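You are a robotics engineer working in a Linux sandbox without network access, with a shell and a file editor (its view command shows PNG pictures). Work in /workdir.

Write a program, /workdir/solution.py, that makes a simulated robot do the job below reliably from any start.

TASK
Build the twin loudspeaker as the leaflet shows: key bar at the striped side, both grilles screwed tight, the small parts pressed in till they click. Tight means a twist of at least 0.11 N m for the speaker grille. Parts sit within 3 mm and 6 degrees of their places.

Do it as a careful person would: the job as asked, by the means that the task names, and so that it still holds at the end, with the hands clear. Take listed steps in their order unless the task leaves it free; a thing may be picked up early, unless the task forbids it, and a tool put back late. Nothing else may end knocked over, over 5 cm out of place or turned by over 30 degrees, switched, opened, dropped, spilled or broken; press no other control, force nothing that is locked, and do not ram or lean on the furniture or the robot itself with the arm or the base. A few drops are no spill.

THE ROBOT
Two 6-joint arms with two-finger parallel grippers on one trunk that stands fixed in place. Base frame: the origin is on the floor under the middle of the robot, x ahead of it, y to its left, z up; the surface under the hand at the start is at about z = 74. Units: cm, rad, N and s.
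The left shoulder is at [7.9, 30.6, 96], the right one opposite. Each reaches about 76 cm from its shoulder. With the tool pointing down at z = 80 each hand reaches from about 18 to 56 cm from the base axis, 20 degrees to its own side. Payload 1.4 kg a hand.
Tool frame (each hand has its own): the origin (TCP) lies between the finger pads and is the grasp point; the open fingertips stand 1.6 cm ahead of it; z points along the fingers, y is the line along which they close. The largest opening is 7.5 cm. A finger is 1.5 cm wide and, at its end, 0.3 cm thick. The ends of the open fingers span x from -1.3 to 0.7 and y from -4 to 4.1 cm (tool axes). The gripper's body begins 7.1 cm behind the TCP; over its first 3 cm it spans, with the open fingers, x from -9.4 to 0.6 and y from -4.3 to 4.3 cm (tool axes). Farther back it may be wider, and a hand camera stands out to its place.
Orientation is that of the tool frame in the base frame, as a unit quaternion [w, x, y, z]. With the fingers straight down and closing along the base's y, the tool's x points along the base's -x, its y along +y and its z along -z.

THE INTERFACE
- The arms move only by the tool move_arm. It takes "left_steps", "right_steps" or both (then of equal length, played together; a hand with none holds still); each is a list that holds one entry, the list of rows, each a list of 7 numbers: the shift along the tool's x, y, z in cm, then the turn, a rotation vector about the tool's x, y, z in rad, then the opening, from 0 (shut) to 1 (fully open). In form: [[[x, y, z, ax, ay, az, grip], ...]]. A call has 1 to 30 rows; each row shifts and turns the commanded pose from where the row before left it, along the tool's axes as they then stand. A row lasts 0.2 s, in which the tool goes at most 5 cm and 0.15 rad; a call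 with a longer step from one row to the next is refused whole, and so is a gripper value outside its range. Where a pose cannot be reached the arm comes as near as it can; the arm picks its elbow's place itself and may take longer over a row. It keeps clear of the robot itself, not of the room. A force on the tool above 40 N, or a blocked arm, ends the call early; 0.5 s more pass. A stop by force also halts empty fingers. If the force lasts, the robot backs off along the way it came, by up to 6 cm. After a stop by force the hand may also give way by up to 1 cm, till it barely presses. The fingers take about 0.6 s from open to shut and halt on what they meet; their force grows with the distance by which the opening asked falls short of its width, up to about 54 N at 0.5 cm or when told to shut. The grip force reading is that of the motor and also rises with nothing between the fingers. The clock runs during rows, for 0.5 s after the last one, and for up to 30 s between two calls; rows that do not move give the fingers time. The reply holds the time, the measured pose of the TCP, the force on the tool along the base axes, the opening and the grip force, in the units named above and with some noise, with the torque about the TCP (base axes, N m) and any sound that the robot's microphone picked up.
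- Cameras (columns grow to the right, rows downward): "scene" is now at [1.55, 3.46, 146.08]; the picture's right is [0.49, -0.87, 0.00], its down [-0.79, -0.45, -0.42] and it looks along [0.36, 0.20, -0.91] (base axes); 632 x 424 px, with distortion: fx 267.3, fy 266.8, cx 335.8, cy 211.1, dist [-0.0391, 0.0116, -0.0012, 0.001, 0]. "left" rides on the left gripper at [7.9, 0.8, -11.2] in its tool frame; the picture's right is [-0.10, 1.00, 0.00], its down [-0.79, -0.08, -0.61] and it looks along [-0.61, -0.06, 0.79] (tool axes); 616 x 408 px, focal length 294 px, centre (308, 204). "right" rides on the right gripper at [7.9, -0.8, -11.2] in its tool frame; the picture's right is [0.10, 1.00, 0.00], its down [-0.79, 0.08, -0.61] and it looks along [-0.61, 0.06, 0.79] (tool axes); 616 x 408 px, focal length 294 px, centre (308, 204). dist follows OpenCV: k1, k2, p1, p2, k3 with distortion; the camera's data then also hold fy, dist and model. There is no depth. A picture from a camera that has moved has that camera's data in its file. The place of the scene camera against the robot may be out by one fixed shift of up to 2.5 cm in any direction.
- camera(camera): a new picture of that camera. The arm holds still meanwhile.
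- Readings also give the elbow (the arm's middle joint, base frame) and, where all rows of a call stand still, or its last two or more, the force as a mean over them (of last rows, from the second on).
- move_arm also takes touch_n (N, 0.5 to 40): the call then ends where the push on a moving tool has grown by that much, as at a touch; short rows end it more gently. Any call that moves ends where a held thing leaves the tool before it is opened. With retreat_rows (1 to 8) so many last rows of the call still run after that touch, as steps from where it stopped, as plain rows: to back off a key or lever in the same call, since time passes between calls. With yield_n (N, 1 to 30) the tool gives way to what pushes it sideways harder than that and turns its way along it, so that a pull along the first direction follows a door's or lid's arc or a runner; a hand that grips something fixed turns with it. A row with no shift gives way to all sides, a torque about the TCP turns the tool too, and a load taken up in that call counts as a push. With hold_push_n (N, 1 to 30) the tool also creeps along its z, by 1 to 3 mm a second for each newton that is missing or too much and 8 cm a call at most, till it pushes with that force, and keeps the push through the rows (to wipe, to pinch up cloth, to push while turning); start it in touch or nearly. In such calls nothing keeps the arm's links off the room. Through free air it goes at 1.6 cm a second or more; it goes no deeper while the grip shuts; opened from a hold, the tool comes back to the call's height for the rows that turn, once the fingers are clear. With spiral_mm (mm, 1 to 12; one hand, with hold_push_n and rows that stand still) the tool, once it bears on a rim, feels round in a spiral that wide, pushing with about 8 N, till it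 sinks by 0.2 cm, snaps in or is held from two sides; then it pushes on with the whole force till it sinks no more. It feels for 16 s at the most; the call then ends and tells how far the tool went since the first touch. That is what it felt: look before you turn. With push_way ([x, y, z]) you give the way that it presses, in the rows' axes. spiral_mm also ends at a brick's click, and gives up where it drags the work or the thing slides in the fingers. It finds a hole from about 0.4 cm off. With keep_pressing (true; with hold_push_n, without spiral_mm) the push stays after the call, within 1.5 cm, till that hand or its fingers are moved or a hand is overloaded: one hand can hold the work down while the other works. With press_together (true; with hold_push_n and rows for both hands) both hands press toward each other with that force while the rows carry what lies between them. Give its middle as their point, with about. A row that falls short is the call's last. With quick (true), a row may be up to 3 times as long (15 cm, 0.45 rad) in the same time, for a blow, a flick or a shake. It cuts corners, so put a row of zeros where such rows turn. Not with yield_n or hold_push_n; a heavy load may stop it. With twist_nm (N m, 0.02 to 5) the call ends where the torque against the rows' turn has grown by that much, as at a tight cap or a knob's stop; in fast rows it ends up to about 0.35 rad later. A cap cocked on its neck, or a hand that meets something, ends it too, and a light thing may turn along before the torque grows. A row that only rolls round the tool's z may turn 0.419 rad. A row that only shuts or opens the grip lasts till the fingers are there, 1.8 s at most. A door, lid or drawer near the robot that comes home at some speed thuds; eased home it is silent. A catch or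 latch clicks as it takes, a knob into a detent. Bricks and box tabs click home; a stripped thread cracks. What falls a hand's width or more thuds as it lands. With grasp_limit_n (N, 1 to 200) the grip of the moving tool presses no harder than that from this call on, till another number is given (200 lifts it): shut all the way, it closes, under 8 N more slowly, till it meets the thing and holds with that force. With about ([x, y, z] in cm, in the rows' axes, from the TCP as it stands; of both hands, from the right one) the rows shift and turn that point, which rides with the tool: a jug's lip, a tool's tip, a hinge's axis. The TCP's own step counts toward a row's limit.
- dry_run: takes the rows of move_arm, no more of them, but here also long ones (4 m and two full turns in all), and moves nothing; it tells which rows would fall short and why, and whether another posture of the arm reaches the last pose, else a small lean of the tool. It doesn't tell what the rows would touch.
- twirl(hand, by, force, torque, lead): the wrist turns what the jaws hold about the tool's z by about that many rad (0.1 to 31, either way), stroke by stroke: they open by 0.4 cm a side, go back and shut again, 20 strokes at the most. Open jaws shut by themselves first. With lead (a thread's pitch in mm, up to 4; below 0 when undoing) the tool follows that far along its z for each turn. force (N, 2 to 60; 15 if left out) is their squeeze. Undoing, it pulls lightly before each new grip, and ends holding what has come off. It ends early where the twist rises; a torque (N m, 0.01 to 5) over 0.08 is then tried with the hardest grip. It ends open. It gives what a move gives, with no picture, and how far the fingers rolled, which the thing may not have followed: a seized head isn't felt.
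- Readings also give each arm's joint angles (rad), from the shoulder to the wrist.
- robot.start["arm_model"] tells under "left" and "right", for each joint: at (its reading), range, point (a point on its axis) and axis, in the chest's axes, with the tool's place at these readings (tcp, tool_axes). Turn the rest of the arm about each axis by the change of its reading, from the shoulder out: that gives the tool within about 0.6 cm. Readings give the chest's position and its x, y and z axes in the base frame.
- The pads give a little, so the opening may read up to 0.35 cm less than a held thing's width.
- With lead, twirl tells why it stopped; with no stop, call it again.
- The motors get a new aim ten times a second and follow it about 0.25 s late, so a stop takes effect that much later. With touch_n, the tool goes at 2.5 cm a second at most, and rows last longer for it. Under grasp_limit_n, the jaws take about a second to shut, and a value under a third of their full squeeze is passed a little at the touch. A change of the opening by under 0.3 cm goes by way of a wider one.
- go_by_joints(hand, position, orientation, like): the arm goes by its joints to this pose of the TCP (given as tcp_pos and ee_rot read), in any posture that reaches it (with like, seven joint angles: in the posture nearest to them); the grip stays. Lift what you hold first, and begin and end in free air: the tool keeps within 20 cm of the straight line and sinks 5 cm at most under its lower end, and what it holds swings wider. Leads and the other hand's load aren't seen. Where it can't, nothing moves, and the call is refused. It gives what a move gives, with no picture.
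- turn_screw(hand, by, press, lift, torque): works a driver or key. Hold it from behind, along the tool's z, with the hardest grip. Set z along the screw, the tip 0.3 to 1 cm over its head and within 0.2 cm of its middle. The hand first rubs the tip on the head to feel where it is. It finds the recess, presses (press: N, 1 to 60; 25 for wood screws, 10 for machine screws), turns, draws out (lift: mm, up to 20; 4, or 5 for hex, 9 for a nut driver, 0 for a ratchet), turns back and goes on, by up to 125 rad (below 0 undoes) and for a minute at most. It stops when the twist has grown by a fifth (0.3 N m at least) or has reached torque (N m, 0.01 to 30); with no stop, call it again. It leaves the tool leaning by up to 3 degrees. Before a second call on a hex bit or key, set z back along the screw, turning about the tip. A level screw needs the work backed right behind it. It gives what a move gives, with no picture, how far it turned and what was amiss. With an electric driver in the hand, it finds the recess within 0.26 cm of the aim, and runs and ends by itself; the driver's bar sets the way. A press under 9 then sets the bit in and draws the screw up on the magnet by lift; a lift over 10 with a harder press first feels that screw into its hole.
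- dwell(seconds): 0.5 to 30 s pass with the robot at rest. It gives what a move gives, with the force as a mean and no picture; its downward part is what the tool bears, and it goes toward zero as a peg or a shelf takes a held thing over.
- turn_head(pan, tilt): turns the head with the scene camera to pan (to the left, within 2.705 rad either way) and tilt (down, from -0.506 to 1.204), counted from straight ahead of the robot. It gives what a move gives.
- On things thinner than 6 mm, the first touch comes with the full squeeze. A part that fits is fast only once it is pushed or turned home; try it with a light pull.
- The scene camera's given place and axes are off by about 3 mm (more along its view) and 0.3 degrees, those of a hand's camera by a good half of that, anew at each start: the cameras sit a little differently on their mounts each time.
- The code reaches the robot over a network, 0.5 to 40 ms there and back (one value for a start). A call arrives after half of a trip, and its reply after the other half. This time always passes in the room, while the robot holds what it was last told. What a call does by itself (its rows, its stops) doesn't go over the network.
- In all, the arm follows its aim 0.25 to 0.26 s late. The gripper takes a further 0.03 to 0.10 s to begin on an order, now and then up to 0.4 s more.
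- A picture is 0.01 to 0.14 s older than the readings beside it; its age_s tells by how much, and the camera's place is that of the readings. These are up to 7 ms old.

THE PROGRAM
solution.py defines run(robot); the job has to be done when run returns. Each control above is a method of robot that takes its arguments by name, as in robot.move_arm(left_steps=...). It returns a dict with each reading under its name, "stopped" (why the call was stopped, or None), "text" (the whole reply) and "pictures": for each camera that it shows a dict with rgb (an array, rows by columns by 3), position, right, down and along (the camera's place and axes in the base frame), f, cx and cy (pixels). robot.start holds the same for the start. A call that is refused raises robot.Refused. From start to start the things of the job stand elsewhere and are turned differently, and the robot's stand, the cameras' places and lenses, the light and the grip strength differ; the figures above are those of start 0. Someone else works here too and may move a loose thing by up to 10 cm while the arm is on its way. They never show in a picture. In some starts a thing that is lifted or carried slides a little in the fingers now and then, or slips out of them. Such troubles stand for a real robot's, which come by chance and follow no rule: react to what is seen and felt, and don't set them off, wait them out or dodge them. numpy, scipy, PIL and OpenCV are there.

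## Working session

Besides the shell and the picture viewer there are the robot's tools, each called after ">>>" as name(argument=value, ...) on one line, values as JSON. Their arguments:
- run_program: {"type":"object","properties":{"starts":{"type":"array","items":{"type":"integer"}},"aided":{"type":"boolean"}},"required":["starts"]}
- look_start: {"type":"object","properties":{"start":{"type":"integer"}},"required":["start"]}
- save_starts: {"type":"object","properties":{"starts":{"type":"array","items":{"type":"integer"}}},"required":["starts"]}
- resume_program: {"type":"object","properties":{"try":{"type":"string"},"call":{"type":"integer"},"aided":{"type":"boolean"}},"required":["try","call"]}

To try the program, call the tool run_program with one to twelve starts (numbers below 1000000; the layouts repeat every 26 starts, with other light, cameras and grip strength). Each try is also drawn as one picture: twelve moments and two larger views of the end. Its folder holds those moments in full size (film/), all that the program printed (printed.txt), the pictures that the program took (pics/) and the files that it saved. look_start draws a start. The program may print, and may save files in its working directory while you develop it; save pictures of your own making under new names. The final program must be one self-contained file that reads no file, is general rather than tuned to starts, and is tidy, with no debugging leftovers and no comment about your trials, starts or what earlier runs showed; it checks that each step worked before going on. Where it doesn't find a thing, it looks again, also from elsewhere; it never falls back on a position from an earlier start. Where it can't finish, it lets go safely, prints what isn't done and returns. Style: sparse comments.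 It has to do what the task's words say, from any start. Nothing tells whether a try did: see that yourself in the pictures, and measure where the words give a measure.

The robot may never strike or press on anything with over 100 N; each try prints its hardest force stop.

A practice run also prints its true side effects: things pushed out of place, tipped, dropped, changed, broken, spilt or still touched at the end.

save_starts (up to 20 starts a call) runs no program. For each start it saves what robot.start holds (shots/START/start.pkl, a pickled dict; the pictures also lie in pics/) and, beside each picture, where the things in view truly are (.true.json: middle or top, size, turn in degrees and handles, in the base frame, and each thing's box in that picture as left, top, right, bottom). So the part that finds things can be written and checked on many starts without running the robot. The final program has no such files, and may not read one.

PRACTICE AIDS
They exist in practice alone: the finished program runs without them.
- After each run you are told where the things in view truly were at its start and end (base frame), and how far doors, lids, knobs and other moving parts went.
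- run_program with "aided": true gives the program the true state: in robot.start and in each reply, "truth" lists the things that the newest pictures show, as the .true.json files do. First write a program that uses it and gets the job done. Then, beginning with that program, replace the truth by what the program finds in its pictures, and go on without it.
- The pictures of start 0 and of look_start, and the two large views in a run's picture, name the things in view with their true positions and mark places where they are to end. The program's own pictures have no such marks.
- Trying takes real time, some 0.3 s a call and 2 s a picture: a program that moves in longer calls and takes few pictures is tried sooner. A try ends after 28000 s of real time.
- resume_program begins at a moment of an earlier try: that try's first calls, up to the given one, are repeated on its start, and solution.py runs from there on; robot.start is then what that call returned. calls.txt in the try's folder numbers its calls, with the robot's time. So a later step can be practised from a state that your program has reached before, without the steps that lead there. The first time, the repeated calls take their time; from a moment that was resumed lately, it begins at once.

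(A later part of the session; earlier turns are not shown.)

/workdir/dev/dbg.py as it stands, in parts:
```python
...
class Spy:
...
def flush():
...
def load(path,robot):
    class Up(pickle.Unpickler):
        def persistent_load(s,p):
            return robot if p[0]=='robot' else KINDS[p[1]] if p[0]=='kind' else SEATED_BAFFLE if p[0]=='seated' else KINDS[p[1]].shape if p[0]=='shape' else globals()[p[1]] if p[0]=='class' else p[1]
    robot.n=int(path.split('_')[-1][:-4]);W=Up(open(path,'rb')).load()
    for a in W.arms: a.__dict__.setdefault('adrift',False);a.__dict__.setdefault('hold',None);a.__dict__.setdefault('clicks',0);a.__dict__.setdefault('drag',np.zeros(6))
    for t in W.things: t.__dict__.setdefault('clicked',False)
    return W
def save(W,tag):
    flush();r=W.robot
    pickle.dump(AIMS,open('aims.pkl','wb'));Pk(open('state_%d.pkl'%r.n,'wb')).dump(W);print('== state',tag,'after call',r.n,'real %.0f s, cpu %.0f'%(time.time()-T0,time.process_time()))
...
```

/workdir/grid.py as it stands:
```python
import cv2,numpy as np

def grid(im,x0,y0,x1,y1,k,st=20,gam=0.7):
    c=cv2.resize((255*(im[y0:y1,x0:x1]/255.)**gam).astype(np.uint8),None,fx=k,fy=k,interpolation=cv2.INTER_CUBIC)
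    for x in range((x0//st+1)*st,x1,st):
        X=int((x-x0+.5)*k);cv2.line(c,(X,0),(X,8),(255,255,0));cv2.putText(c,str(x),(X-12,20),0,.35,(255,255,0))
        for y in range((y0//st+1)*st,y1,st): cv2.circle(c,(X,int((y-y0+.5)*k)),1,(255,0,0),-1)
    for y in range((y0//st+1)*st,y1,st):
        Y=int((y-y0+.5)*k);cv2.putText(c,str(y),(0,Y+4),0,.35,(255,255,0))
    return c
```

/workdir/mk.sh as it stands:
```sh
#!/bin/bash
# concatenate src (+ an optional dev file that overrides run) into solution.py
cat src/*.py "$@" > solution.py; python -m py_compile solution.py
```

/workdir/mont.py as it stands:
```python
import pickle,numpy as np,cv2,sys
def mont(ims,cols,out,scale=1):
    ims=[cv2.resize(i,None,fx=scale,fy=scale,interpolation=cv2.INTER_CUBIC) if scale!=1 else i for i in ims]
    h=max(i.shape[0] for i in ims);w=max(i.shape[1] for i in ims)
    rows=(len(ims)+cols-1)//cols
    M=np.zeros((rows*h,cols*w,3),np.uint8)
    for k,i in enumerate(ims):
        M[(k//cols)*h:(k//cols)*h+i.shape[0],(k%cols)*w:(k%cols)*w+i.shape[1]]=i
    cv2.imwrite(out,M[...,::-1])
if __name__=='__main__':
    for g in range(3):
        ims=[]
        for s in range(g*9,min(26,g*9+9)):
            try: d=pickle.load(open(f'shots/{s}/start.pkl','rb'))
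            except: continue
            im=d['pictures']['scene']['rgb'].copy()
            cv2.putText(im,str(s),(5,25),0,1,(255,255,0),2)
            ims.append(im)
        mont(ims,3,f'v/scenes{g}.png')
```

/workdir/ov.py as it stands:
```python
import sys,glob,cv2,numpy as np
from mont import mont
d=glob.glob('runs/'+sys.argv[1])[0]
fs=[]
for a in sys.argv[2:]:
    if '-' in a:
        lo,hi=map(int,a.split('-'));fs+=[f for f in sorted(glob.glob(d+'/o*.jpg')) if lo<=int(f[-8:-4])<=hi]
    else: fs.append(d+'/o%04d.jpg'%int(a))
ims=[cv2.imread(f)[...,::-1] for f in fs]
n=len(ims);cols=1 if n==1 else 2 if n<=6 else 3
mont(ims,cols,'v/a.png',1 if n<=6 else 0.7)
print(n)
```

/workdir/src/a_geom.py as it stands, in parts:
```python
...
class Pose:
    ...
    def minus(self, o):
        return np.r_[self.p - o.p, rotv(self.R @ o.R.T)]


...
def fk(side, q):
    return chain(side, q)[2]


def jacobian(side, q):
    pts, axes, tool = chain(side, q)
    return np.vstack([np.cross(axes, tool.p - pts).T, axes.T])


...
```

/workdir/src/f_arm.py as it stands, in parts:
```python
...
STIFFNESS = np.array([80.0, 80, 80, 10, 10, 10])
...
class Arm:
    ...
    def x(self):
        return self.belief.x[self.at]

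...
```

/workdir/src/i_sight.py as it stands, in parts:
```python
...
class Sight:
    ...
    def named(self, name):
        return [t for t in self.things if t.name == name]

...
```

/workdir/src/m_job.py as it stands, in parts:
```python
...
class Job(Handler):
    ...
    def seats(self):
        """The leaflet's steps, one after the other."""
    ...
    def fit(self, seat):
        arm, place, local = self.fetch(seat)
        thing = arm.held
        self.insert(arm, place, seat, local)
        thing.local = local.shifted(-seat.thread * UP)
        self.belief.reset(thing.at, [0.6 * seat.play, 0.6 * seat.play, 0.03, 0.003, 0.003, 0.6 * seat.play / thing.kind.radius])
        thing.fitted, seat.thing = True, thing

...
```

View /workdir/v/a.png

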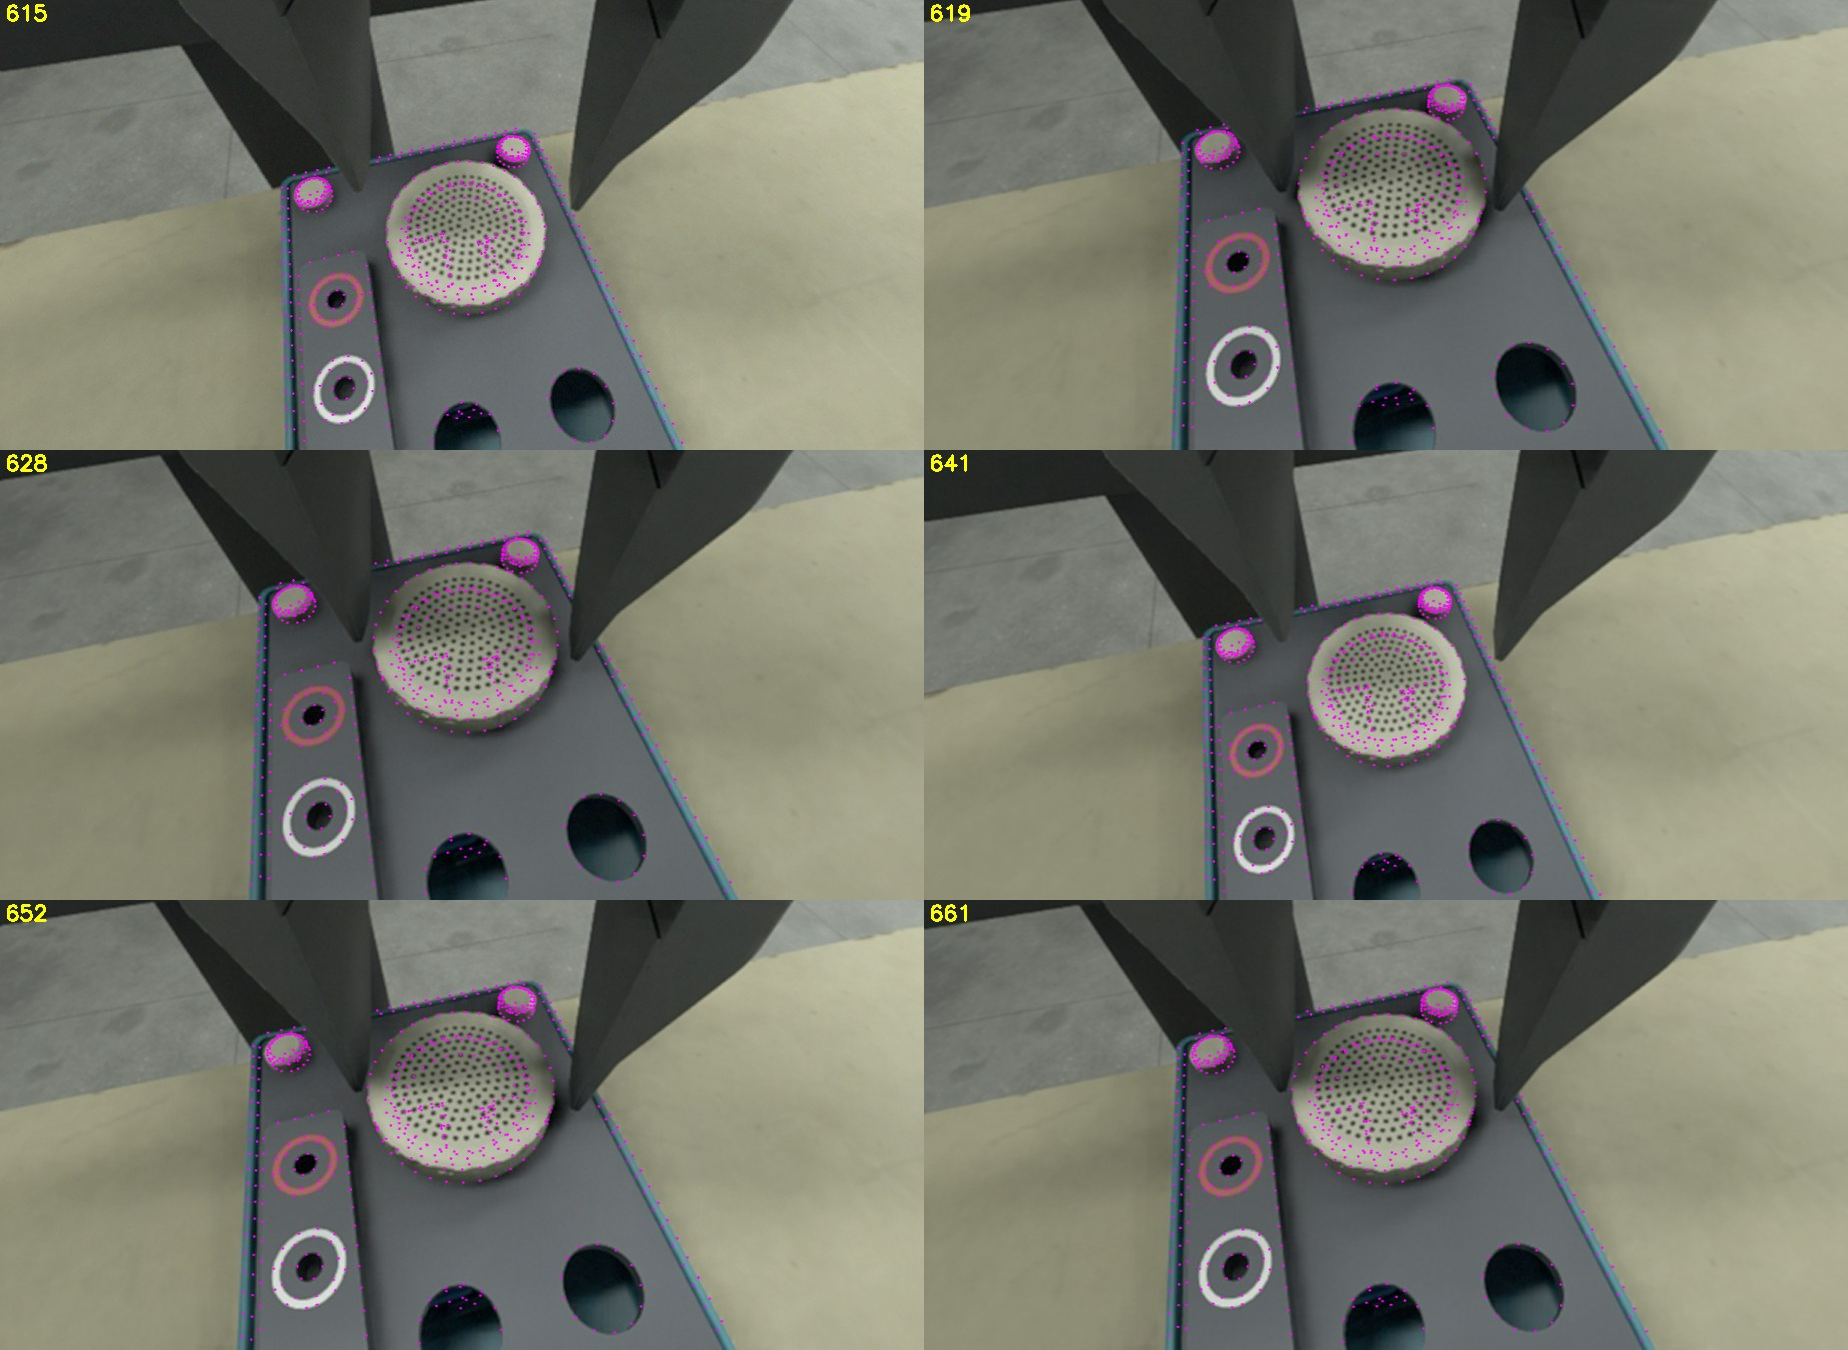

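```bash
cd /workdir; sed -n 609,630p runs/026_start2/calls.txt | tr '\n' ';'; ls runs/026_start2/pics | head; cat zo.py
```

```text
609 781.8 s move_arm;610 782.5 s move_arm;611 784.7 s move_arm;612 786.5 s move_arm;613 787.7 s move_arm;614 793.6 s move_arm;615 793.6 s camera;616 794.8 s move_arm;617 796.3 s move_arm;618 797.0 s move_arm;619 797.0 s camera;620 797.9 s move_arm;621 798.7 s move_arm;622 799.4 s move_arm;623 800.1 s move_arm;624 800.8 s move_arm;625 801.7 s move_arm;626 802.4 s move_arm;627 803.1 s move_arm;628 803.1 s camera;629 805.8 s move_arm;630 808.2 s move_arm;607_left.json
607_left.png
610_right.json
610_right.png
614_right.json
614_right.png
618_right.json
618_right.png
624_right.json
624_right.png
# zoomed crops around the fingertips: zo.py run n n ...
import sys,glob,cv2,numpy as np,pickle
from mont import mont
d=glob.glob('runs/'+sys.argv[1])[0];ns=[]
for a in sys.argv[2:]:
    if '-' in a:
        lo,hi=map(int,a.split('-'));ns+=[n for n in sorted(int(f[-8:-4]) for f in glob.glob(d+'/o*.jpg')) if lo<=n<=hi]
    else: ns.append(int(a))
ims=[]
for n in ns:
    raw=cv2.imdecode(pickle.load(open(d+'/v%04d.pkl'%n,'rb'))['rgb'],1)[:300][::-1,::-1]
    raw=(255*(raw/255.)**.75).astype(np.uint8);o=cv2.imread(d+'/o%04d.jpg'%n)[...,::-1]
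    a=cv2.resize(raw[70:200,243:373],None,fx=2.4,fy=2.4,interpolation=cv2.INTER_CUBIC);b=cv2.resize(o[105:300,364:559],None,fx=1.6,fy=1.6,interpolation=cv2.INTER_CUBIC)
    im=np.vstack([a,b]);cv2.putText(im,str(n),(5,20),0,.7,(255,255,0),2);ims.append(im)
mont(ims,6 if len(ims)>6 else len(ims),'v/a.png')
```

```bash
cd /workdir; cat > dev/t3.py <<'EOF'
def run(robot):
    robot=Spy(robot);W=load('/workdir/runs/022_start2/state_553.pkl',robot)
    try:
        W.plan=W.seats();W.plan[5].thing=W.named('baffle')[0]
        for seat in W.plan[12:]:
            W.fit(seat);save(W,seat.name)
    except Exception: traceback.print_exc();save(W,'failed')
    flush()
EOF
cat > aims.py <<'EOF'
import sys,pickle,glob,numpy as np
np.set_printoptions(precision=2,suppress=True,linewidth=200)
A=pickle.load(open(glob.glob('runs/'+sys.argv[1])[0]+'/aims.pkl','rb'));lo,hi=int(sys.argv[2]),int(sys.argv[3])
for n,side,ok,aim,q,bias,F,T in A:
    if lo<=n<=hi: print(n,side[0],int(ok),'q',np.degrees(q).round(1),'lag',np.degrees(aim-q),'F',F)
EOF
./mk.sh dev/dbg.py dev/t3.py
```

```text
(no output)
```

>>> resume_program(try="022_start2", call=553)

```text
start 2: the program ran to its end; ended at 1092 s after 282 calls; force stops 0; side effects: none; picture: runs/027_start2/film.png
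truly, at the start (base frame, cm): speaker case middle [53.0, 5.0, 76.5], turned -90.0 degrees; battery pack middle [49.7, 24.8, 74.9], turned 36.0 degrees; amplifier board middle [41.2, 11.5, 74.7], turned 88.0 degrees; damping pad middle [49.3, 33.1, 75.0], turned -110.0 degrees; damping pad middle [35.6, 50.0, 75.0], turned 114.0 degrees; baffle plate middle [36.3, 29.5, 74.7], turned -88.0 degrees; speaker driver middle [32.8, -38.4, 75.5], turned 23.0 degrees; speaker driver middle [40.9, -0.9, 75.5], turned 115.0 degrees; radio module middle [45.7, -35.0, 74.7], turned -166.0 degrees; push rivet middle [57.1, 19.6, 75.0], turned 84.0 degrees; push rivet middle [39.9, -15.6, 75.0], turned -84.0 degrees; push rivet middle [34.4, 9.7, 75.0], turned -67.0 degrees; push rivet middle [44.0, -18.9, 75.0], turned 152.0 degrees; speaker grille middle [40.8, -26.9, 74.6], turned -134.0 degrees; speaker grille middle [45.0, -52.5, 74.6], turned -105.0 degrees; tweeter middle [61.1, -34.0, 75.1], turned 28.0 degrees
truly, at the end (base frame, cm): speaker case middle [37.5, 9.5, 76.5], turned 1.0 degrees; battery pack middle [32.6, 8.1, 75.5], turned 1.0 degrees; baffle plate middle [37.5, 9.5, 79.1], turned 1.0 degrees; push rivet middle [27.5, 13.8, 78.6], turned 60.0 degrees; push rivet middle [47.3, 14.0, 78.6], turned -35.0 degrees; push rivet middle [27.6, 5.0, 78.6], turned -78.0 degrees; push rivet middle [47.4, 5.2, 78.6], turned 178.0 degrees; speaker grille middle [31.1, 10.7, 79.6], turned 100.0 degrees; speaker grille middle [43.9, 10.8, 79.6], turned 153.0 degrees; tweeter middle [61.1, -34.0, 75.1], turned 28.0 degrees; bass tube middle [64.6, -44.7, 75.7], turned 121.0 degrees; red button middle [43.7, -10.3, 74.8], turned 41.0 degrees; white button middle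 [61.2, -39.8, 74.8], turned -169.0 degrees; yellow button middle [36.0, -8.9, 74.8], turned -78.0 degrees; volume knob middle [63.0, -7.2, 75.1], turned 16.0 degrees; pin holder middle [54.0, -20.0, 74.6], turned -90.0 degrees
 hosts [match 0.62 of 148, match 0.80 of 126] [4, 1]   held match 0.55 of 77 1 [ 0.85 -0.    1.8 ] [ 0.04  0.35 78.98] 707
   hosts [match 0.65 of 142, match 0.89 of 128] [1, 2]   held match 0.62 of 77 0 [ 0.84 -0.    1.8 ] [-0.48 -0.18 77.92] 710
  aligned [-0.42  0.17  4.68] [-0.29 -0.45 -0.08] 710
  lowered [-0.85 -0.    0.39] [-0.41 -0.38 -0.07] to -1.5 711
  bore 3 [-1.35  0.24 -0.63] [1.2 0.1 3. ] 712
  stroke 45 [0.07 0.1 ] 5.78 714
   hosts [match 0.79 of 205, match 0.87 of 344] [1, 1]  grip miss [ 0.31  0.15 -0.19]  width 5.8 of 5.9 13.0 726
  stroke 112 [0.07 0.1  0.06 0.08 0.06 0.07 0.05] 5.8 731
  turned 156 False
   hosts [match 0.84 of 206, match 0.87 of 336] [1, 3]  grip miss [-0.36  0.34  0.08]  width 5.78 of 5.9 10.6 742
  stroke 112 [0.07 0.1  0.06 0.08 0.06 0.07 0.05 0.08 0.06 0.04 0.08 0.07] 5.78 747
  turned 268 False
   hosts [match 0.88 of 204, match 0.87 of 337] [0, 4]  grip miss [-0.61 -0.15  1.4 ]  width 5.79 of 5.9 10.2 759
  stroke 112 [0.07 0.05 0.08 0.06 0.04 0.08 0.07 0.1  0.06 0.07 0.01 0.06] 5.8 764
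  turned 380 False
   hosts [match 0.89 of 198, match 0.87 of 337] [0, 6]  grip miss [0.66 0.24 0.5 ]  width 5.79 of 5.9 11.3 776
  stroke 112 [0.08 0.07 0.1  0.06 0.07 0.01 0.06 0.06 0.05 0.1  0.04 0.05] 5.76 781
  turned 492 False
   hosts [match 0.90 of 198, match 0.87 of 333] [0, 7]  grip miss [-1.14  0.47 -1.03]  width 5.79 of 5.9 14.7 792
  stroke 60 [0.05 0.1  0.04 0.05 0.05 0.08 0.04 0.06 0.14 0.26 0.25 0.46] 5.79 800
  turned 551 True
   hosts [match 0.67 of 319, match 0.83 of 257] [3, 7]  seated? [match 0.86 of 91, match 0.86 of 91] [0, 1] [array([ 0.3,  0.8,  0.5,  0.2, -0. ,  0. ]), array([ 0.3,  0.7,  0.3,  0. , -0. ,  0. ])] 805
== state grille after call 805 real 706 s, cpu 17
fit tube at 64.3, -44.0 right pitch 33 cost 1.7 short 0.3
  grip miss [6.81 1.55 2.33]Traceback (most recent call last):
  File "solution.py", line 2653, in run
    W.fit(seat);save(W,seat.name)
    ~~~~~^^^^^^
  File "solution.py", line 2530, in fit
    arm, place, local = self.fetch(seat)
                        ~~~~~~~~~~^^^^^^
  File "solution.py", line 2525, in fetch
    self.pick(thing, grip)
    ~~~~~~~~~^^^^^^^^^^^^^
  File "solution.py", line 2118, in pick
    self.grasp(thing, grip, 50 if thing.kind.mass > 0.1 else 25)
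    ~~~~~~~~~~^^^^^^^^^^^^^^^^^^^^^^^^^^^^^^^^^^^^^^^^^^^^^^^^^^
  File "solution.py", line 2108, in grasp
    raise Lost(thing)
<run_path>.Lost: tube at 64.4, -44.1
== state failed after call 835 real 733 s, cpu 18
```

```bash
cd /workdir; head -32 runs/027_start2/printed.txt | cut -c1-220; python aims.py 027_start2 806 835; python ov.py 027_start2 806-840
```

```text
fit grille at 40.2, -26.4 right pitch 10 cost 0.3 short 0.0
  grip miss [ 0.48 -0.41  0.26]  width 5.79 of 5.9 21.3 560
   hosts [match 0.75 of 263, match 0.87 of 378] [3, 1]   held match 0.60 of 74 1 [0.16 0.01 1.71] [-0.11  0.61 54.08] 563
   hosts [match 0.78 of 276, match 0.86 of 371] [5, 13]   held match 0.71 of 74 0 [0.16 0.   1.71] [-0.12  0.24 54.18] 567
  aligned [-0.55 -0.73  2.97] [-0.25  0.14  0.43] 567
  lowered [-0.9  -0.05  0.2 ] [-0.19  0.09  0.4 ] to -1.5 568
  bore 3 [-1.72 -0.08 -1.39] [2.  3.8 3.4] 569
  stroke 30 [0.05 0.06] 5.79 571
   hosts [match 0.71 of 215, match 0.91 of 218] [3, 24]  grip miss [-1.53 -0.67 -0.76]  width 5.82 of 5.9 13.1 583
  stroke 142 [0.05 0.06 0.06 0.04 0.07 0.12 0.12 0.11 0.1 ] 5.82 590
  turned 171 False
   hosts [match 0.73 of 212, match 0.92 of 214] [1, 14]  grip miss [-1.05 -0.36  0.24]  width 5.83 of 5.9 10.2 602
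  stroke 142 [0.07 0.12 0.12 0.11 0.1  0.05 0.05 0.05 0.1  0.09 0.04 0.09] 5.83 609
  turned 313 False
   hosts [match 0.72 of 209, match 0.92 of 211] [1, 21]  grip miss [-0.38  0.08  0.38]  width 5.78 of 5.9 8.8 633
  stroke 142 [0.05 0.1  0.09 0.04 0.09 0.09 0.05 0.1  0.1  0.12 0.03 0.06] 5.78 640
  turned 454 False
   hosts [match 0.73 of 208, match 0.92 of 210] [1, 6]  grip miss [-0.7  -0.58  0.18]  width 5.74 of 5.9 14.8 657
  stroke 97 [0.07 0.06 0.05 0.11 0.09 0.06 0.08 0.14 0.17 0.28 0.27 0.43] 5.73 670
  turned 551 True
   hosts [match 0.76 of 303, match 0.88 of 382] [0, 3]  seated? [match 0.84 of 92, match 0.84 of 92] [0, 0] [array([-0. ,  0.1, -0.2,  0.1, -0.1, -0. ]), array([-0. ,  0. , -0.1,  0.1, -0. ,  0. ])] 675
== state grille after call 675 real 375 s, cpu 9
fit grille at 44.8, -52.1 right pitch 26 cost 0.6 short 0.0
  grip miss [-0.88  0.4   0.14]  width 5.78 of 5.9 21.0 704
   hosts [match 0.62 of 148, match 0.80 of 126] [4, 1]   held match 0.55 of 77 1 [ 0.85 -0.    1.8 ] [ 0.04  0.35 78.98] 707
   hosts [match 0.65 of 142, match 0.89 of 128] [1, 2]   held match 0.62 of 77 0 [ 0.84 -0.    1.8 ] [-0.48 -0.18 77.92] 710
  aligned [-0.42  0.17  4.68] [-0.29 -0.45 -0.08] 710
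  lowered [-0.85 -0.    0.39] [-0.41 -0.38 -0.07] to -1.5 711
  bore 3 [-1.35  0.24 -0.63] [1.2 0.1 3. ] 712
  stroke 45 [0.07 0.1 ] 5.78 714
   hosts [match 0.79 of 205, match 0.87 of 344] [1, 1]  grip miss [ 0.31  0.15 -0.19]  width 5.8 of 5.9 13.0 726
  stroke 112 [0.07 0.1  0.06 0.08 0.06 0.07 0.05] 5.8 731
806 l 1 q [-85.9 -12.   91.9  80.3  90.3   0.2] lag [-0.22  0.09  0.05  0.11  0.01 -0.06] F [1.3 1.8 2.4]
807 r 1 q [-13.7  62.7  50.7  32.3  89.9  -2.1] lag [-0.36  0.37  1.45 -1.87  0.16  0.15] F [-4.4  0.6  1.8]
809 r 1 q [-13.9  64.6  53.2  28.   89.9  -2. ] lag [-0.66  0.6   2.15 -1.89  0.43  0.48] F [-1.7  0.   1.8]
810 r 1 q [-13.7  65.5  52.7  27.6  91.2  -1.7] lag [-0.44  0.81  0.67 -1.02  0.32  0.41] F [-10.5   1.8   1.5]
811 r 1 q [-14.   65.4  51.1  29.7  90.3  -1.9] lag [-0.52 -1.09  1.88 -1.26 -0.09  0.29] F [ 8.7 -1.3 -1.1]
812 r 1 q [-13.9  66.3  49.8  30.7  90.6  -1.9] lag [-0.38  0.76  1.59 -1.34  0.56  0.16] F [-9.6  1.5  2.1]
813 r 1 q [-13.7  66.8  49.1  31.8  91.4  -1.8] lag [-0.32  0.78  0.93 -0.68  0.49  0.3 ] F [-7.4  1.9  0.4]
814 r 1 q [-13.7  67.   47.8  32.   91.5  -1.9] lag [-0.26  0.12  1.55 -1.32  0.49  0.23] F [-10.9   1.8  -0.1]
815 r 1 q [-13.9  68.4  45.5  34.5  90.5  -1.8] lag [-0.54  0.01  2.59 -1.76 -0.15  0.34] F [-14.5   4.2   0.3]
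816 r 1 q [-13.7  68.6  44.   35.6  91.5  -1.8] lag [-0.43 -0.14  1.8  -1.38  0.06  0.19] F [-9.   1.8 -0.3]
817 r 1 q [-13.9  69.4  42.7  37.   90.7  -1.9] lag [-0.57  0.6   1.56 -1.08 -0.33  0.24] F [-5.3  1.3  1.1]
819 r 1 q [-13.9  70.4  41.1  37.2  90.8  -1.8] lag [-0.31  0.08  2.18 -1.69  0.43  0.34] F [-10.8   2.7   2.2]
820 r 1 q [-13.7  70.5  39.7  39.   91.1  -1.6] lag [-0.3  -0.11  1.59 -0.79  0.56  0.22] F [-3.8  0.9 -0.2]
821 r 1 q [-13.9  71.7  37.4  40.5  90.5  -1.7] lag [-0.56  0.11  2.6  -1.75 -0.34  0.22] F [-10.8   2.7   0.7]
822 r 1 q [-13.7  73.1  34.6  42.9  91.3  -1.7] lag [-0.4  -0.22  3.07 -2.03  0.13  0.18] F [ 0.9 -0.3 -0.5]
823 r 1 q [-13.9  74.1  32.3  43.7  90.6  -1.7] lag [-0.51 -0.11  2.51 -1.86 -0.35  0.13] F [ 2.6 -0.6  0.1]
824 r 1 q [-13.8  75.3  29.6  46.3  90.8  -1.8] lag [-0.31 -0.24  3.01 -1.79  0.51  0.16] F [-10.2   2.5   0.4]
825 r 1 q [-13.7  76.2  27.7  47.3  91.3  -1.7] lag [-0.35  0.09  2.17 -1.32  0.42  0.31] F [-12.7   2.8   1.2]
826 r 1 q [-13.9  79.2  21.5  50.6  90.4  -1.8] lag [-0.51 -2.01  6.46 -3.53 -0.14  0.2 ] F [-6.8  1.7  1.8]
828 r 1 q [-13.8  81.9  15.9  54.5  90.8  -1.7] lag [-0.34 -1.94  6.21 -3.62  0.5   0.27] F [-2.5  0.8  2.2]
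829 r 1 q [-13.7  81.6  20.3  52.2  91.4  -1.7] lag [-0.3   1.27 -1.94  1.04  0.31  0.1 ] F [ 5.  -1.9 -2.3]
830 r 1 q [-13.9  80.6  18.3  52.7  90.6  -1.8] lag [-0.53 -1.21  1.96 -1.27 -0.36  0.15] F [ 3.6 -0.4 -1.8]
831 r 1 q [-13.7  81.9  15.6  54.9  91.3  -1.7] lag [-0.45 -0.24  2.94 -1.91  0.16  0.06] F [-1.1  0.3  2.6]
832 r 1 q [-13.9  81.5  18.3  53.8  90.2  -1.8] lag [-0.55  1.4   0.07 -0.17  0.02  0.15] F [ 2.4 -1.  -0.3]
833 r 1 q [-13.6  83.4  14.   56.3  91.1  -1.8] lag [-0.48 -3.1   4.34 -3.72  0.27  0.13] F [-0.4 -1.4 -0.6]
834 r 1 q [-13.9  82.8  16.8  55.7  90.6  -1.7] lag [-0.58  0.11  1.55 -1.26 -0.26  0.31] F [-3.4  1.3  2.6]
835 r 1 q [-13.7  83.4  14.8  55.8  91.   -1.8] lag [-0.38 -2.37  3.58 -2.69  0.39  0.26] F [-0.1 -1.  -1.9]
3
```

View /workdir/v/a.png

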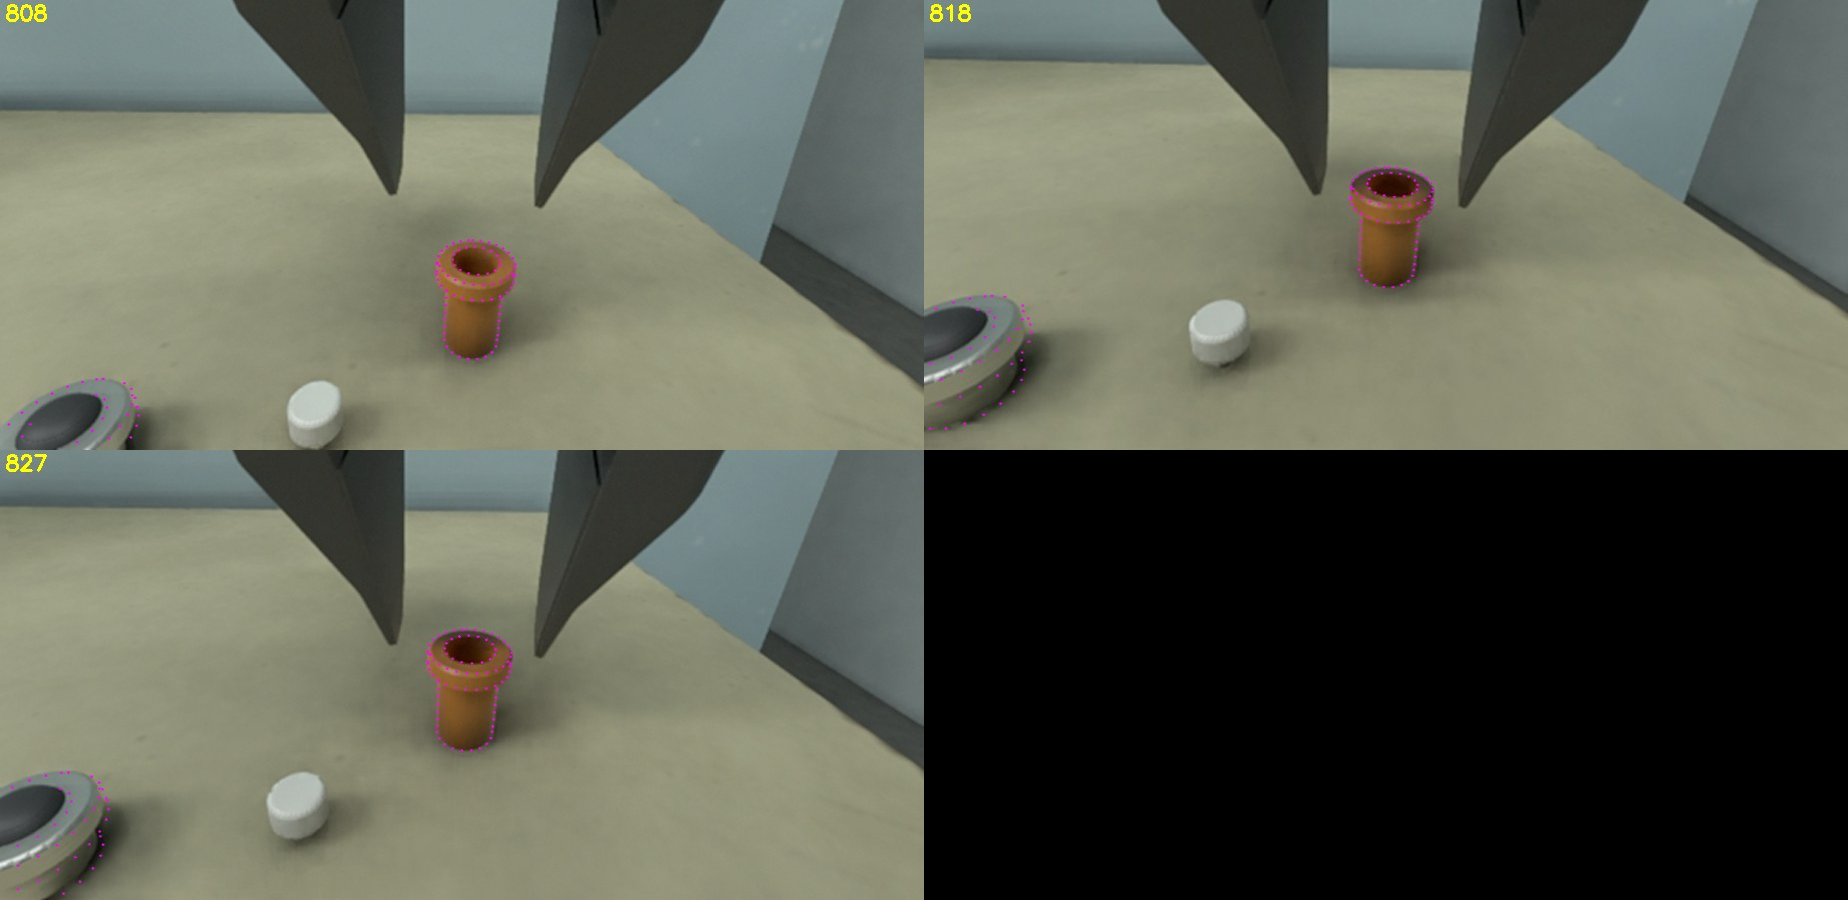

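```bash
cd /workdir; cat > lagchk.py <<'EOF'
import sys,pickle,glob
from lib import *
np.set_printoptions(precision=2,suppress=True,linewidth=200)
A=pickle.load(open(glob.glob('runs/'+sys.argv[1])[0]+'/aims.pkl','rb'));lo,hi=int(sys.argv[2]),int(sys.argv[3]);k=int(sys.argv[4])
R=[]
for n,side,ok,aim,q,bias,F,T in A:
    if lo<=n<=hi and side[0]==sys.argv[5]:
        J=jacobian(side,q).copy();J[:3]/=100
        lag=-(J.T@np.r_[F,T])/STIFFNESS
        R.append((n,np.degrees(aim-q-lag),fk(side,aim).minus(fk(side,q+lag)),np.degrees(q)))
for i in range(0,len(R),k):
    r=R[i:i+k];print(r[0][0],np.mean([x[1] for x in r],0),'sd',np.std([x[1] for x in r],0),'cart',np.mean([x[2] for x in r],0)*[10,10,10,57,57,57],r[0][3].round())
EOF
python lagchk.py 027_start2 550 835 6 r; grep -h "joints allow" -r runs/0*/printed.txt | head -3
```

```text
555 [-0.17  0.35 -0.53 -1.9   0.31 -0.05] sd [0.16 0.28 0.5  2.67 0.5  0.25] cart [ 8.03  4.47 -0.8   1.03 -1.44 -0.16] [  5.  29. 113.  27.  90.  -2.]
565 [-0.03  0.17 -0.8  -3.84 -0.61 -0.06] sd [0.19 0.92 0.74 6.12 0.56 0.32] cart [ 9.07 17.96 -0.54  4.12 -1.8   0.14] [59. 53. 65. 51. 90. -2.]
572 [-0.13  0.16 -0.3  -1.89  0.16 -0.14] sd [0.24 0.64 0.95 6.19 0.34 0.7 ] cart [ 6.37  7.41 -1.96  1.65 -1.23  0.01] [58. 53. 65. 52. 95. 27.]
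580 [-0.5   1.79  0.38  9.17  0.23  1.02] sd [0.22 0.8  0.7  6.73 0.87 0.91] cart [-17.37 -42.72 -16.92 -10.02   5.18  -1.49] [ 64.  52.  67.  60.  89. -98.]
588 [-0.34  0.19  0.21  1.33  0.22 -0.28] sd [0.16 1.11 1.3  9.46 0.82 0.89] cart [-0.79 -7.91 -6.84 -1.63  0.68 -0.05] [58. 71. 30. 77. 90.  7.]
595 [-0.05  0.61 -0.5  -2.24 -0.   -0.37] sd [0.21 0.66 0.83 6.71 0.39 1.33] cart [ 5.02  9.54 -4.61  1.95 -0.84  0.32] [ 64.  49.  65.  65.  89. -98.]
604 [-0.4   0.54 -0.05  1.69 -0.75  1.33] sd [ 0.04  1.37  1.88 13.28  0.48  1.05] cart [ -2.37  -9.58 -12.73  -1.82   1.27  -1.69] [ 63.  63.  47.  70.  90. -55.]
610 [-0.21  0.63  1.05  3.89 -0.05  0.14] sd [0.28 0.88 0.98 4.56 0.6  0.9 ] cart [ -9.44 -20.66 -11.17  -4.78   2.76  -0.37] [56. 65. 42. 71. 90. 34.]
618 [-0.14  0.43  0.12  0.6  -0.01  0.44] sd [0.18 0.6  0.69 3.75 0.74 0.83] cart [-0.96 -4.6  -4.94 -1.    0.55 -0.55] [ 64.  51.  67.  61.  89. -98.]
625 [-0.3   0.81  0.28  2.04  0.07  0.57] sd [0.21 0.97 1.28 8.   0.51 1.51] cart [ -2.84 -12.68 -11.76  -2.78   1.41  -0.87] [ 64.  52.  67.  60.  89. -98.]
632 [-0.36  1.31  0.7   6.67 -0.36  0.84] sd [0.2  0.68 0.96 6.98 0.3  0.94] cart [-15.91 -31.46 -13.58  -7.31   4.65  -1.15] [ 64.  52.  67.  60.  89. -98.]
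639 [-0.35  0.1  -0.49 -2.1   0.07  1.18] sd [ 0.32  1.42  1.05 10.01  0.54  1.2 ] cart [ 9.79  6.8  -7.26  1.8  -1.81 -1.5 ] [56. 67. 40. 72. 90. 27.]
647 [-0.43  0.8  -0.19 -1.31 -0.12  0.11] sd [0.2  0.37 0.4  3.44 0.65 0.67] cart [ 4.8   2.26 -6.04  0.68 -0.19 -0.54] [ 64.  50.  68.  61.  89. -99.]
655 [-0.21  1.37  0.01  3.36 -0.46  1.07] sd [0.23 0.85 0.53 4.85 1.   0.95] cart [ -8.05 -16.98 -12.31  -4.01   2.58  -1.24] [ 64.  52.  68.  60.  89. -99.]
662 [-0.49  1.94  0.96  9.88 -0.41  1.81] sd [0.08 0.3  0.39 1.52 0.26 0.3 ] cart [-22.63 -47.74 -19.92 -11.01   6.46  -2.24] [ 63.  59.  54.  66.  89. -63.]
668 [-0.39  0.88 -0.64  0.92 -0.11  0.4 ] sd [ 0.23  1.33  1.89 12.5   0.58  0.85] cart [  0.02  -5.11 -12.05  -0.88   0.77  -0.77] [ 61.  68.  37.  73.  89. -22.]
676 [-0.62  0.88  1.45  1.97  0.47  0.16] sd [0.13 0.41 0.38 3.13 0.56 0.25] cart [-21.19   5.13 -16.26   1.84   3.87  -0.97] [-30.  35. 104.  13.  90.  -2.]
683 [-0.35  0.23  0.81 -2.02  0.21  0.54] sd [0.2  0.87 0.9  6.54 0.42 0.2 ] cart [ 0.54 -3.71 -4.79 -0.46 -0.87 -0.92] [-30.  40. 104.  10.  91.  -2.]
690 [-0.61  0.68  1.16  1.81  0.02 -0.11] sd [0.17 0.6  0.35 3.58 0.6  0.22] cart [-17.7    4.62 -13.19   1.77   3.16  -0.51] [-30.  41. 104.  10.  91.  -1.]
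697 [-0.58  0.36  0.89 -1.6  -0.07  0.04] sd [0.15 0.81 0.76 6.05 0.4  0.1 ] cart [-2.56 -3.49 -6.3  -0.1  -0.36 -0.59] [-30.  40. 104.   9.  91.  -2.]
703 [-0.29  0.47  0.2  -1.33 -0.3   0.44] sd [0.15 0.52 0.73 3.43 0.35 0.25] cart [ 2.35 -1.33 -4.41  0.07 -0.28 -0.55] [-30.  40. 105.   9.  90.  -2.]
712 [-0.73  1.75  0.87  9.78  1.26 -0.85] sd [0.18 1.08 1.06 7.37 0.44 1.  ] cart [-21.15 -43.53 -36.57 -10.67   6.87  -0.57] [48. 58. 58. 38. 90. -2.]
720 [-0.67 -0.01  1.93  1.39  0.18  0.24] sd [0.26 1.14 0.81 8.11 1.04 0.32] cart [-16.29  -4.85 -18.89   0.09   3.57  -1.08] [-85. -10.  90.  81.  90.   0.]
813 [-0.46  1.18  3.51 11.03  0.41  0.15] sd [0.16 0.43 1.03 3.61 0.53 0.07] cart [-59.1    8.42 -58.19   3.57  15.23  -0.84] [-14.  67.  49.  32.  91.  -2.]
820 [-0.45  0.47  3.4   5.73  0.18  0.31] sd [0.1  0.59 1.   7.67 0.35 0.25] cart [-36.82   3.82 -37.79   2.33   9.26  -0.81] [-14.  71.  40.  39.  91.  -2.]
826 [-0.48 -0.66  2.48 -2.11  0.1   0.25] sd [0.15 1.54 3.26 3.37 0.42 0.27] cart [-0.02 -5.28 -5.73 -0.04 -0.29 -0.75] [-14.  79.  21.  51.  90.  -2.]
833 [-0.76 -1.64  3.34 -0.94  0.58  0.08] sd [0.27 0.93 1.32 2.4  0.73 0.36] cart [-5.76 -8.47 -0.75 -0.27  0.84 -1.1 ] [-14.  83.  14.  56.  91.  -2.]
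left joints allow a turn about the tool's z of: [1.571, -2.618]
dict_keys(['stopped', 'text', 'clock', 'left_tcp_pos', 'left_ee_rot', 'left_force', 'left_ft_torque', 'left_gripper_width', 'left_gripper_force', 'left_joint angles', 'left_elbow', 'right_tcp_pos', 'right_ee_rot', 'right_force', 'right_ft_torque', 'right_gripper_width', 'right_gripper_force', 'right_joint angles', 'right_elbow', "left joints allow a turn about the tool's z of", 'chest position', 'chest axes', 'head pan, tilt', 'truth', 'pictures']) dict_keys([]) 0.7182765007019043
left joints allow a turn about the tool's z of: [2.094, -1.92]
```

```bash
cd /workdir; python aims.py 027_start2 572 722 | awk '$2=="r"' | cut -c1-95 | awk 'NR%2==1'
```

```text
572 r 1 q [58.3 52.7 65.3 51.7 94.9 26.5] lag [-0.11  0.14 -0.01  0.06 -0.05  0.03] F [ 2.3  3.
575 r 1 q [58.4 49.8 63.7 56.  94.9 26.5] lag [-0.04 -0.84 -0.19 -0.34 -0.07 -0.01] F [-2.9 -3.
578 r 1 q [ 64.4  50.5  67.2  61.5  89.  -97.8] lag [-0.17  1.29 -0.29 -0.12 -0.03 -0.57] F [-1
580 r 1 q [ 64.3  51.6  67.5  60.3  89.3 -98. ] lag [-0.11  1.04 -0.29 -0.38  0.52 -0.26] F [ 0
584 r 1 q [ 64.2  56.9  58.7  63.9  89.9 -75.6] lag [-0.21  1.94 -0.01  0.02 -1.11  0.44] F [-2
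586 r 1 q [ 61.7  67.1  39.   73.3  89.9 -33.7] lag [-0.23  2.54 -1.25  0.36 -1.2   0.77] F [ -
588 r 1 q [58.  71.3 30.5 77.3 89.8  7.3] lag [-0.27  0.37 -0.25 -0.23 -0.71  0.68] F [-0.9 -1.
590 r 1 q [55.6 65.7 41.6 71.7 89.8 34.8] lag [-0.22  0.07  0.44 -0.48 -0.39  0.59] F [3.9 4.6 
593 r 1 q [55.7 64.3 41.2 73.3 89.9 34.9] lag [-0.12 -1.07  0.44 -0.55  0.   -0.04] F [ 0.4 -1.
595 r 1 q [ 64.2  49.   65.1  64.5  89.3 -98.2] lag [-0.11  1.43  0.19 -0.27  0.12 -0.13] F [1.
598 r 1 q [ 64.3  52.   67.6  60.2  89.7 -98.4] lag [-0.25  1.13 -0.26 -0.39  0.13 -0.13] F [-2
600 r 1 q [ 64.4  52.   67.5  59.8  89.8 -97.9] lag [-0.06  0.16  0.02  0.11  0.47  0.  ] F [ 3
604 r 1 q [ 63.2  62.8  47.4  69.9  89.8 -54.9] lag [-0.14  1.75  0.22 -0.38 -1.19  0.71] F [-3
606 r 1 q [ 60.1  72.   29.4  78.3  89.7 -13.9] lag [-0.33  2.02 -0.35 -0.11 -1.24  1.07] F [2.
608 r 1 q [56.3 67.3 38.5 73.1 89.6 27.1] lag [-0.35  0.02  0.46 -0.26 -0.79  0.95] F [5.  7.7 
610 r 1 q [55.8 65.3 42.4 71.1 89.7 34.3] lag [-0.1  -0.08  0.29 -0.32 -0.15  0.01] F [0.3 0.4 
613 r 1 q [56.1 64.  37.5 77.4 89.7 34.2] lag [-0.18  0.74  0.06 -0.24  0.05  0.03] F [-3.6 -5.
616 r 1 q [ 64.4  50.7  66.9  61.7  89.4 -98.4] lag [-0.32  1.13  0.36 -0.68 -0.39 -0.04] F [-0
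618 r 1 q [ 64.3  51.   66.9  61.2  89.4 -98.2] lag [-0.15  0.34  0.03 -0.36 -0.02  0.39] F [-1
620 r 1 q [ 64.5  52.   67.1  60.   89.7 -98.2] lag [-0.13  1.48 -0.16 -0.19  0.4   0.61] F [-0
622 r 1 q [ 64.4  52.4  67.1  60.4  89.7 -97.9] lag [-0.17 -0.91  0.03 -0.55  0.16  0.1 ] F [ 2
625 r 1 q [ 64.2  52.1  67.   60.3  89.4 -98.4] lag [-0.22  1.31 -0.19 -0.37  0.1   0.51] F [-1
627 r 1 q [ 64.4  51.8  67.2  60.   89.6 -97.9] lag [-0.09 -0.33 -0.25 -0.22  0.28  0.07] F [ 4
629 r 1 q [ 64.4  52.5  67.3  60.2  89.6 -97.9] lag [-0.29  1.07 -0.16 -0.44 -0.07  0.08] F [-3
632 r 1 q [ 64.1  52.1  67.4  59.9  89.3 -98.3] lag [-0.45  0.   -0.23 -0.32 -0.01  0.18] F [ 0
635 r 1 q [ 63.1  62.1  49.   68.4  89.4 -55.3] lag [-0.44  1.95 -0.   -0.19 -1.01  0.91] F [-2
637 r 1 q [ 59.8  70.3  32.9  75.8  89.5 -13.6] lag [-0.3   1.95 -0.02 -0.24 -0.56  0.73] F [-2
639 r 1 q [56.2 66.7 39.7 72.1 89.8 27.2] lag [-0.31 -0.2   1.08 -0.79 -0.18  0.98] F [4.9 6.5 
641 r 1 q [55.8 64.5 44.  69.7 90.  34. ] lag [-0.2   0.1   0.03 -0.02 -0.02  0.09] F [2.  3.1 
644 r 1 q [56.  61.6 41.8 74.4 90.  33.8] lag [-0.2   0.77 -0.73 -0.07 -0.04  0.09] F [-5.2 -6.
647 r 1 q [ 64.3  50.4  67.7  61.2  89.4 -98.6] lag [-0.42  1.39 -0.   -0.6  -0.38  0.01] F [0.
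649 r 1 q [ 64.3  51.9  68.   60.   89.3 -98.4] lag [-0.3   1.19 -0.3  -0.83 -0.17  0.1 ] F [-1
652 r 1 q [ 63.8  51.8  68.   59.8  88.9 -98.5] lag [-0.47  0.35 -0.24 -0.31 -0.28  0.02] F [-0
655 r 1 q [ 63.8  51.8  68.   59.7  88.9 -98.6] lag [-0.33  0.21 -0.14 -0.82 -0.08  0.18] F [-2
658 r 1 q [ 64.2  53.2  65.5  60.6  88.6 -91.7] lag [-0.15  2.13  0.05  0.05 -0.53  0.78] F [-0
660 r 1 q [ 63.9  56.   60.3  62.6  88.7 -77.3] lag [-0.3   2.47 -0.59  0.43 -0.61  1.06] F [-1
662 r 1 q [ 63.5  59.5  53.8  65.6  89.1 -62.9] lag [-0.44  2.22 -0.26 -0.01 -0.82  1.01] F [-2
664 r 1 q [ 62.6  62.9  47.2  68.8  89.1 -48.8] lag [-0.38  2.01  0.15 -0.45 -0.6   1.06] F [-3
666 r 1 q [ 61.7  65.8  41.6  71.2  89.4 -35.1] lag [-0.46  2.08 -0.04 -0.32 -0.67  1.3 ] F [-2
668 r 1 q [ 60.6  68.1  37.2  73.3  89.4 -21.9] lag [-0.42  2.19 -0.28 -0.23 -0.35  1.81] F [ -
670 r 1 q [ 59.5  69.5  34.6  74.5  89.9 -10. ] lag [-0.57  2.08 -0.13 -0.29 -0.42  3.6 ] F [ -
673 r 1 q [ 59.9  66.6  36.1  75.2  89.9 -10.3] lag [-0.28  0.45 -1.5   0.6  -0.02  0.09] F [5.
676 r 1 q [-29.8  35.4 104.   12.6  90.4  -2.2] lag [-0.39  0.93  1.62 -1.4  -0.12  0.61] F [ 0
679 r 1 q [-30.   40.  104.9   8.4  90.4  -1.6] lag [-0.54  0.93  0.67 -1.53 -0.06  0.43] F [-3
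681 r 1 q [-29.8  40.5 103.7   9.9  90.6  -1.3] lag [-0.5   0.95  0.58 -1.27  0.01  0.32] F [-3
683 r 1 q [-29.7  40.3 103.6   9.9  90.6  -1.7] lag [-0.31 -0.73  1.51 -1.67  0.31  0.4 ] F [ 3
685 r 1 q [-30.   40.1 104.   10.   90.5  -1.4] lag [-0.42  1.24  0.46 -0.91  0.01  0.42] F [ 0
688 r 1 q [-30.   39.9 104.4   9.   90.4  -1.8] lag [-0.38 -0.57  1.14 -1.53  0.04  0.44] F [ 7
690 r 1 q [-29.9  40.6 103.8  10.2  90.6  -1.4] lag [-0.56  1.02  0.38 -1.18 -0.36  0.  ] F [-5
692 r 1 q [-29.7  40.1 104.3   9.3  91.   -1.4] lag [-0.41 -0.67  1.32 -1.65  0.06  0.  ] F [ 1
694 r 1 q [-29.9  40.5 104.   10.2  90.7  -1.4] lag [-0.7   1.06  0.32 -1.22 -0.27  0.05] F [-3
697 r 1 q [-30.   39.9 104.4   8.7  90.6  -1.6] lag [-0.47 -0.6   1.17 -1.26  0.2   0.08] F [ 5
699 r 1 q [-30.2  40.6 103.7  10.5  90.5  -1.7] lag [-0.66  0.93  0.54 -1.34  0.02  0.09] F [-2
701 r 1 q [-30.   40.  104.1   9.4  90.5  -1.6] lag [-0.54 -0.58  1.43 -1.72  0.1   0.22] F [ 5
703 r 1 q [-30.3  40.1 105.    8.5  90.3  -1.8] lag [-0.6   0.11  0.48 -1.5   0.19  0.14] F [-2
706 r 1 q [47.7 57.  54.7 42.1 89.2 -2.3] lag [-0.38  0.75  1.43 -1.73  0.17  0.42] F [-0.2  0.
709 r 1 q [47.6 57.4 56.8 39.2 90.1 -1.7] lag [-0.35  1.41  0.03 -0.82  0.3   0.57] F [-2.4 -2.
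712 r 1 q [47.7 57.7 57.5 38.2 90.  -1.7] lag [-0.14  2.01  0.48  1.52  0.19  0.1 ] F [1.2 0.1 
714 r 1 q [ 50.2  64.3  44.2  52.5 108.3  42. ] lag [-0.    2.98 -1.07  1.98 -0.16  0.75] F [-4
717 r 1 q [ 50.3  62.2  44.5  53.7 108.5  41.6] lag [-0.25 -0.54  0.16 -0.52 -0.05  0.42] F [ 0
720 r 1 q [-85.2 -10.4  90.1  81.   90.    0.5] lag [-1.17 -1.21  2.11 -0.57 -0.21 -0.64] F [ 2
```

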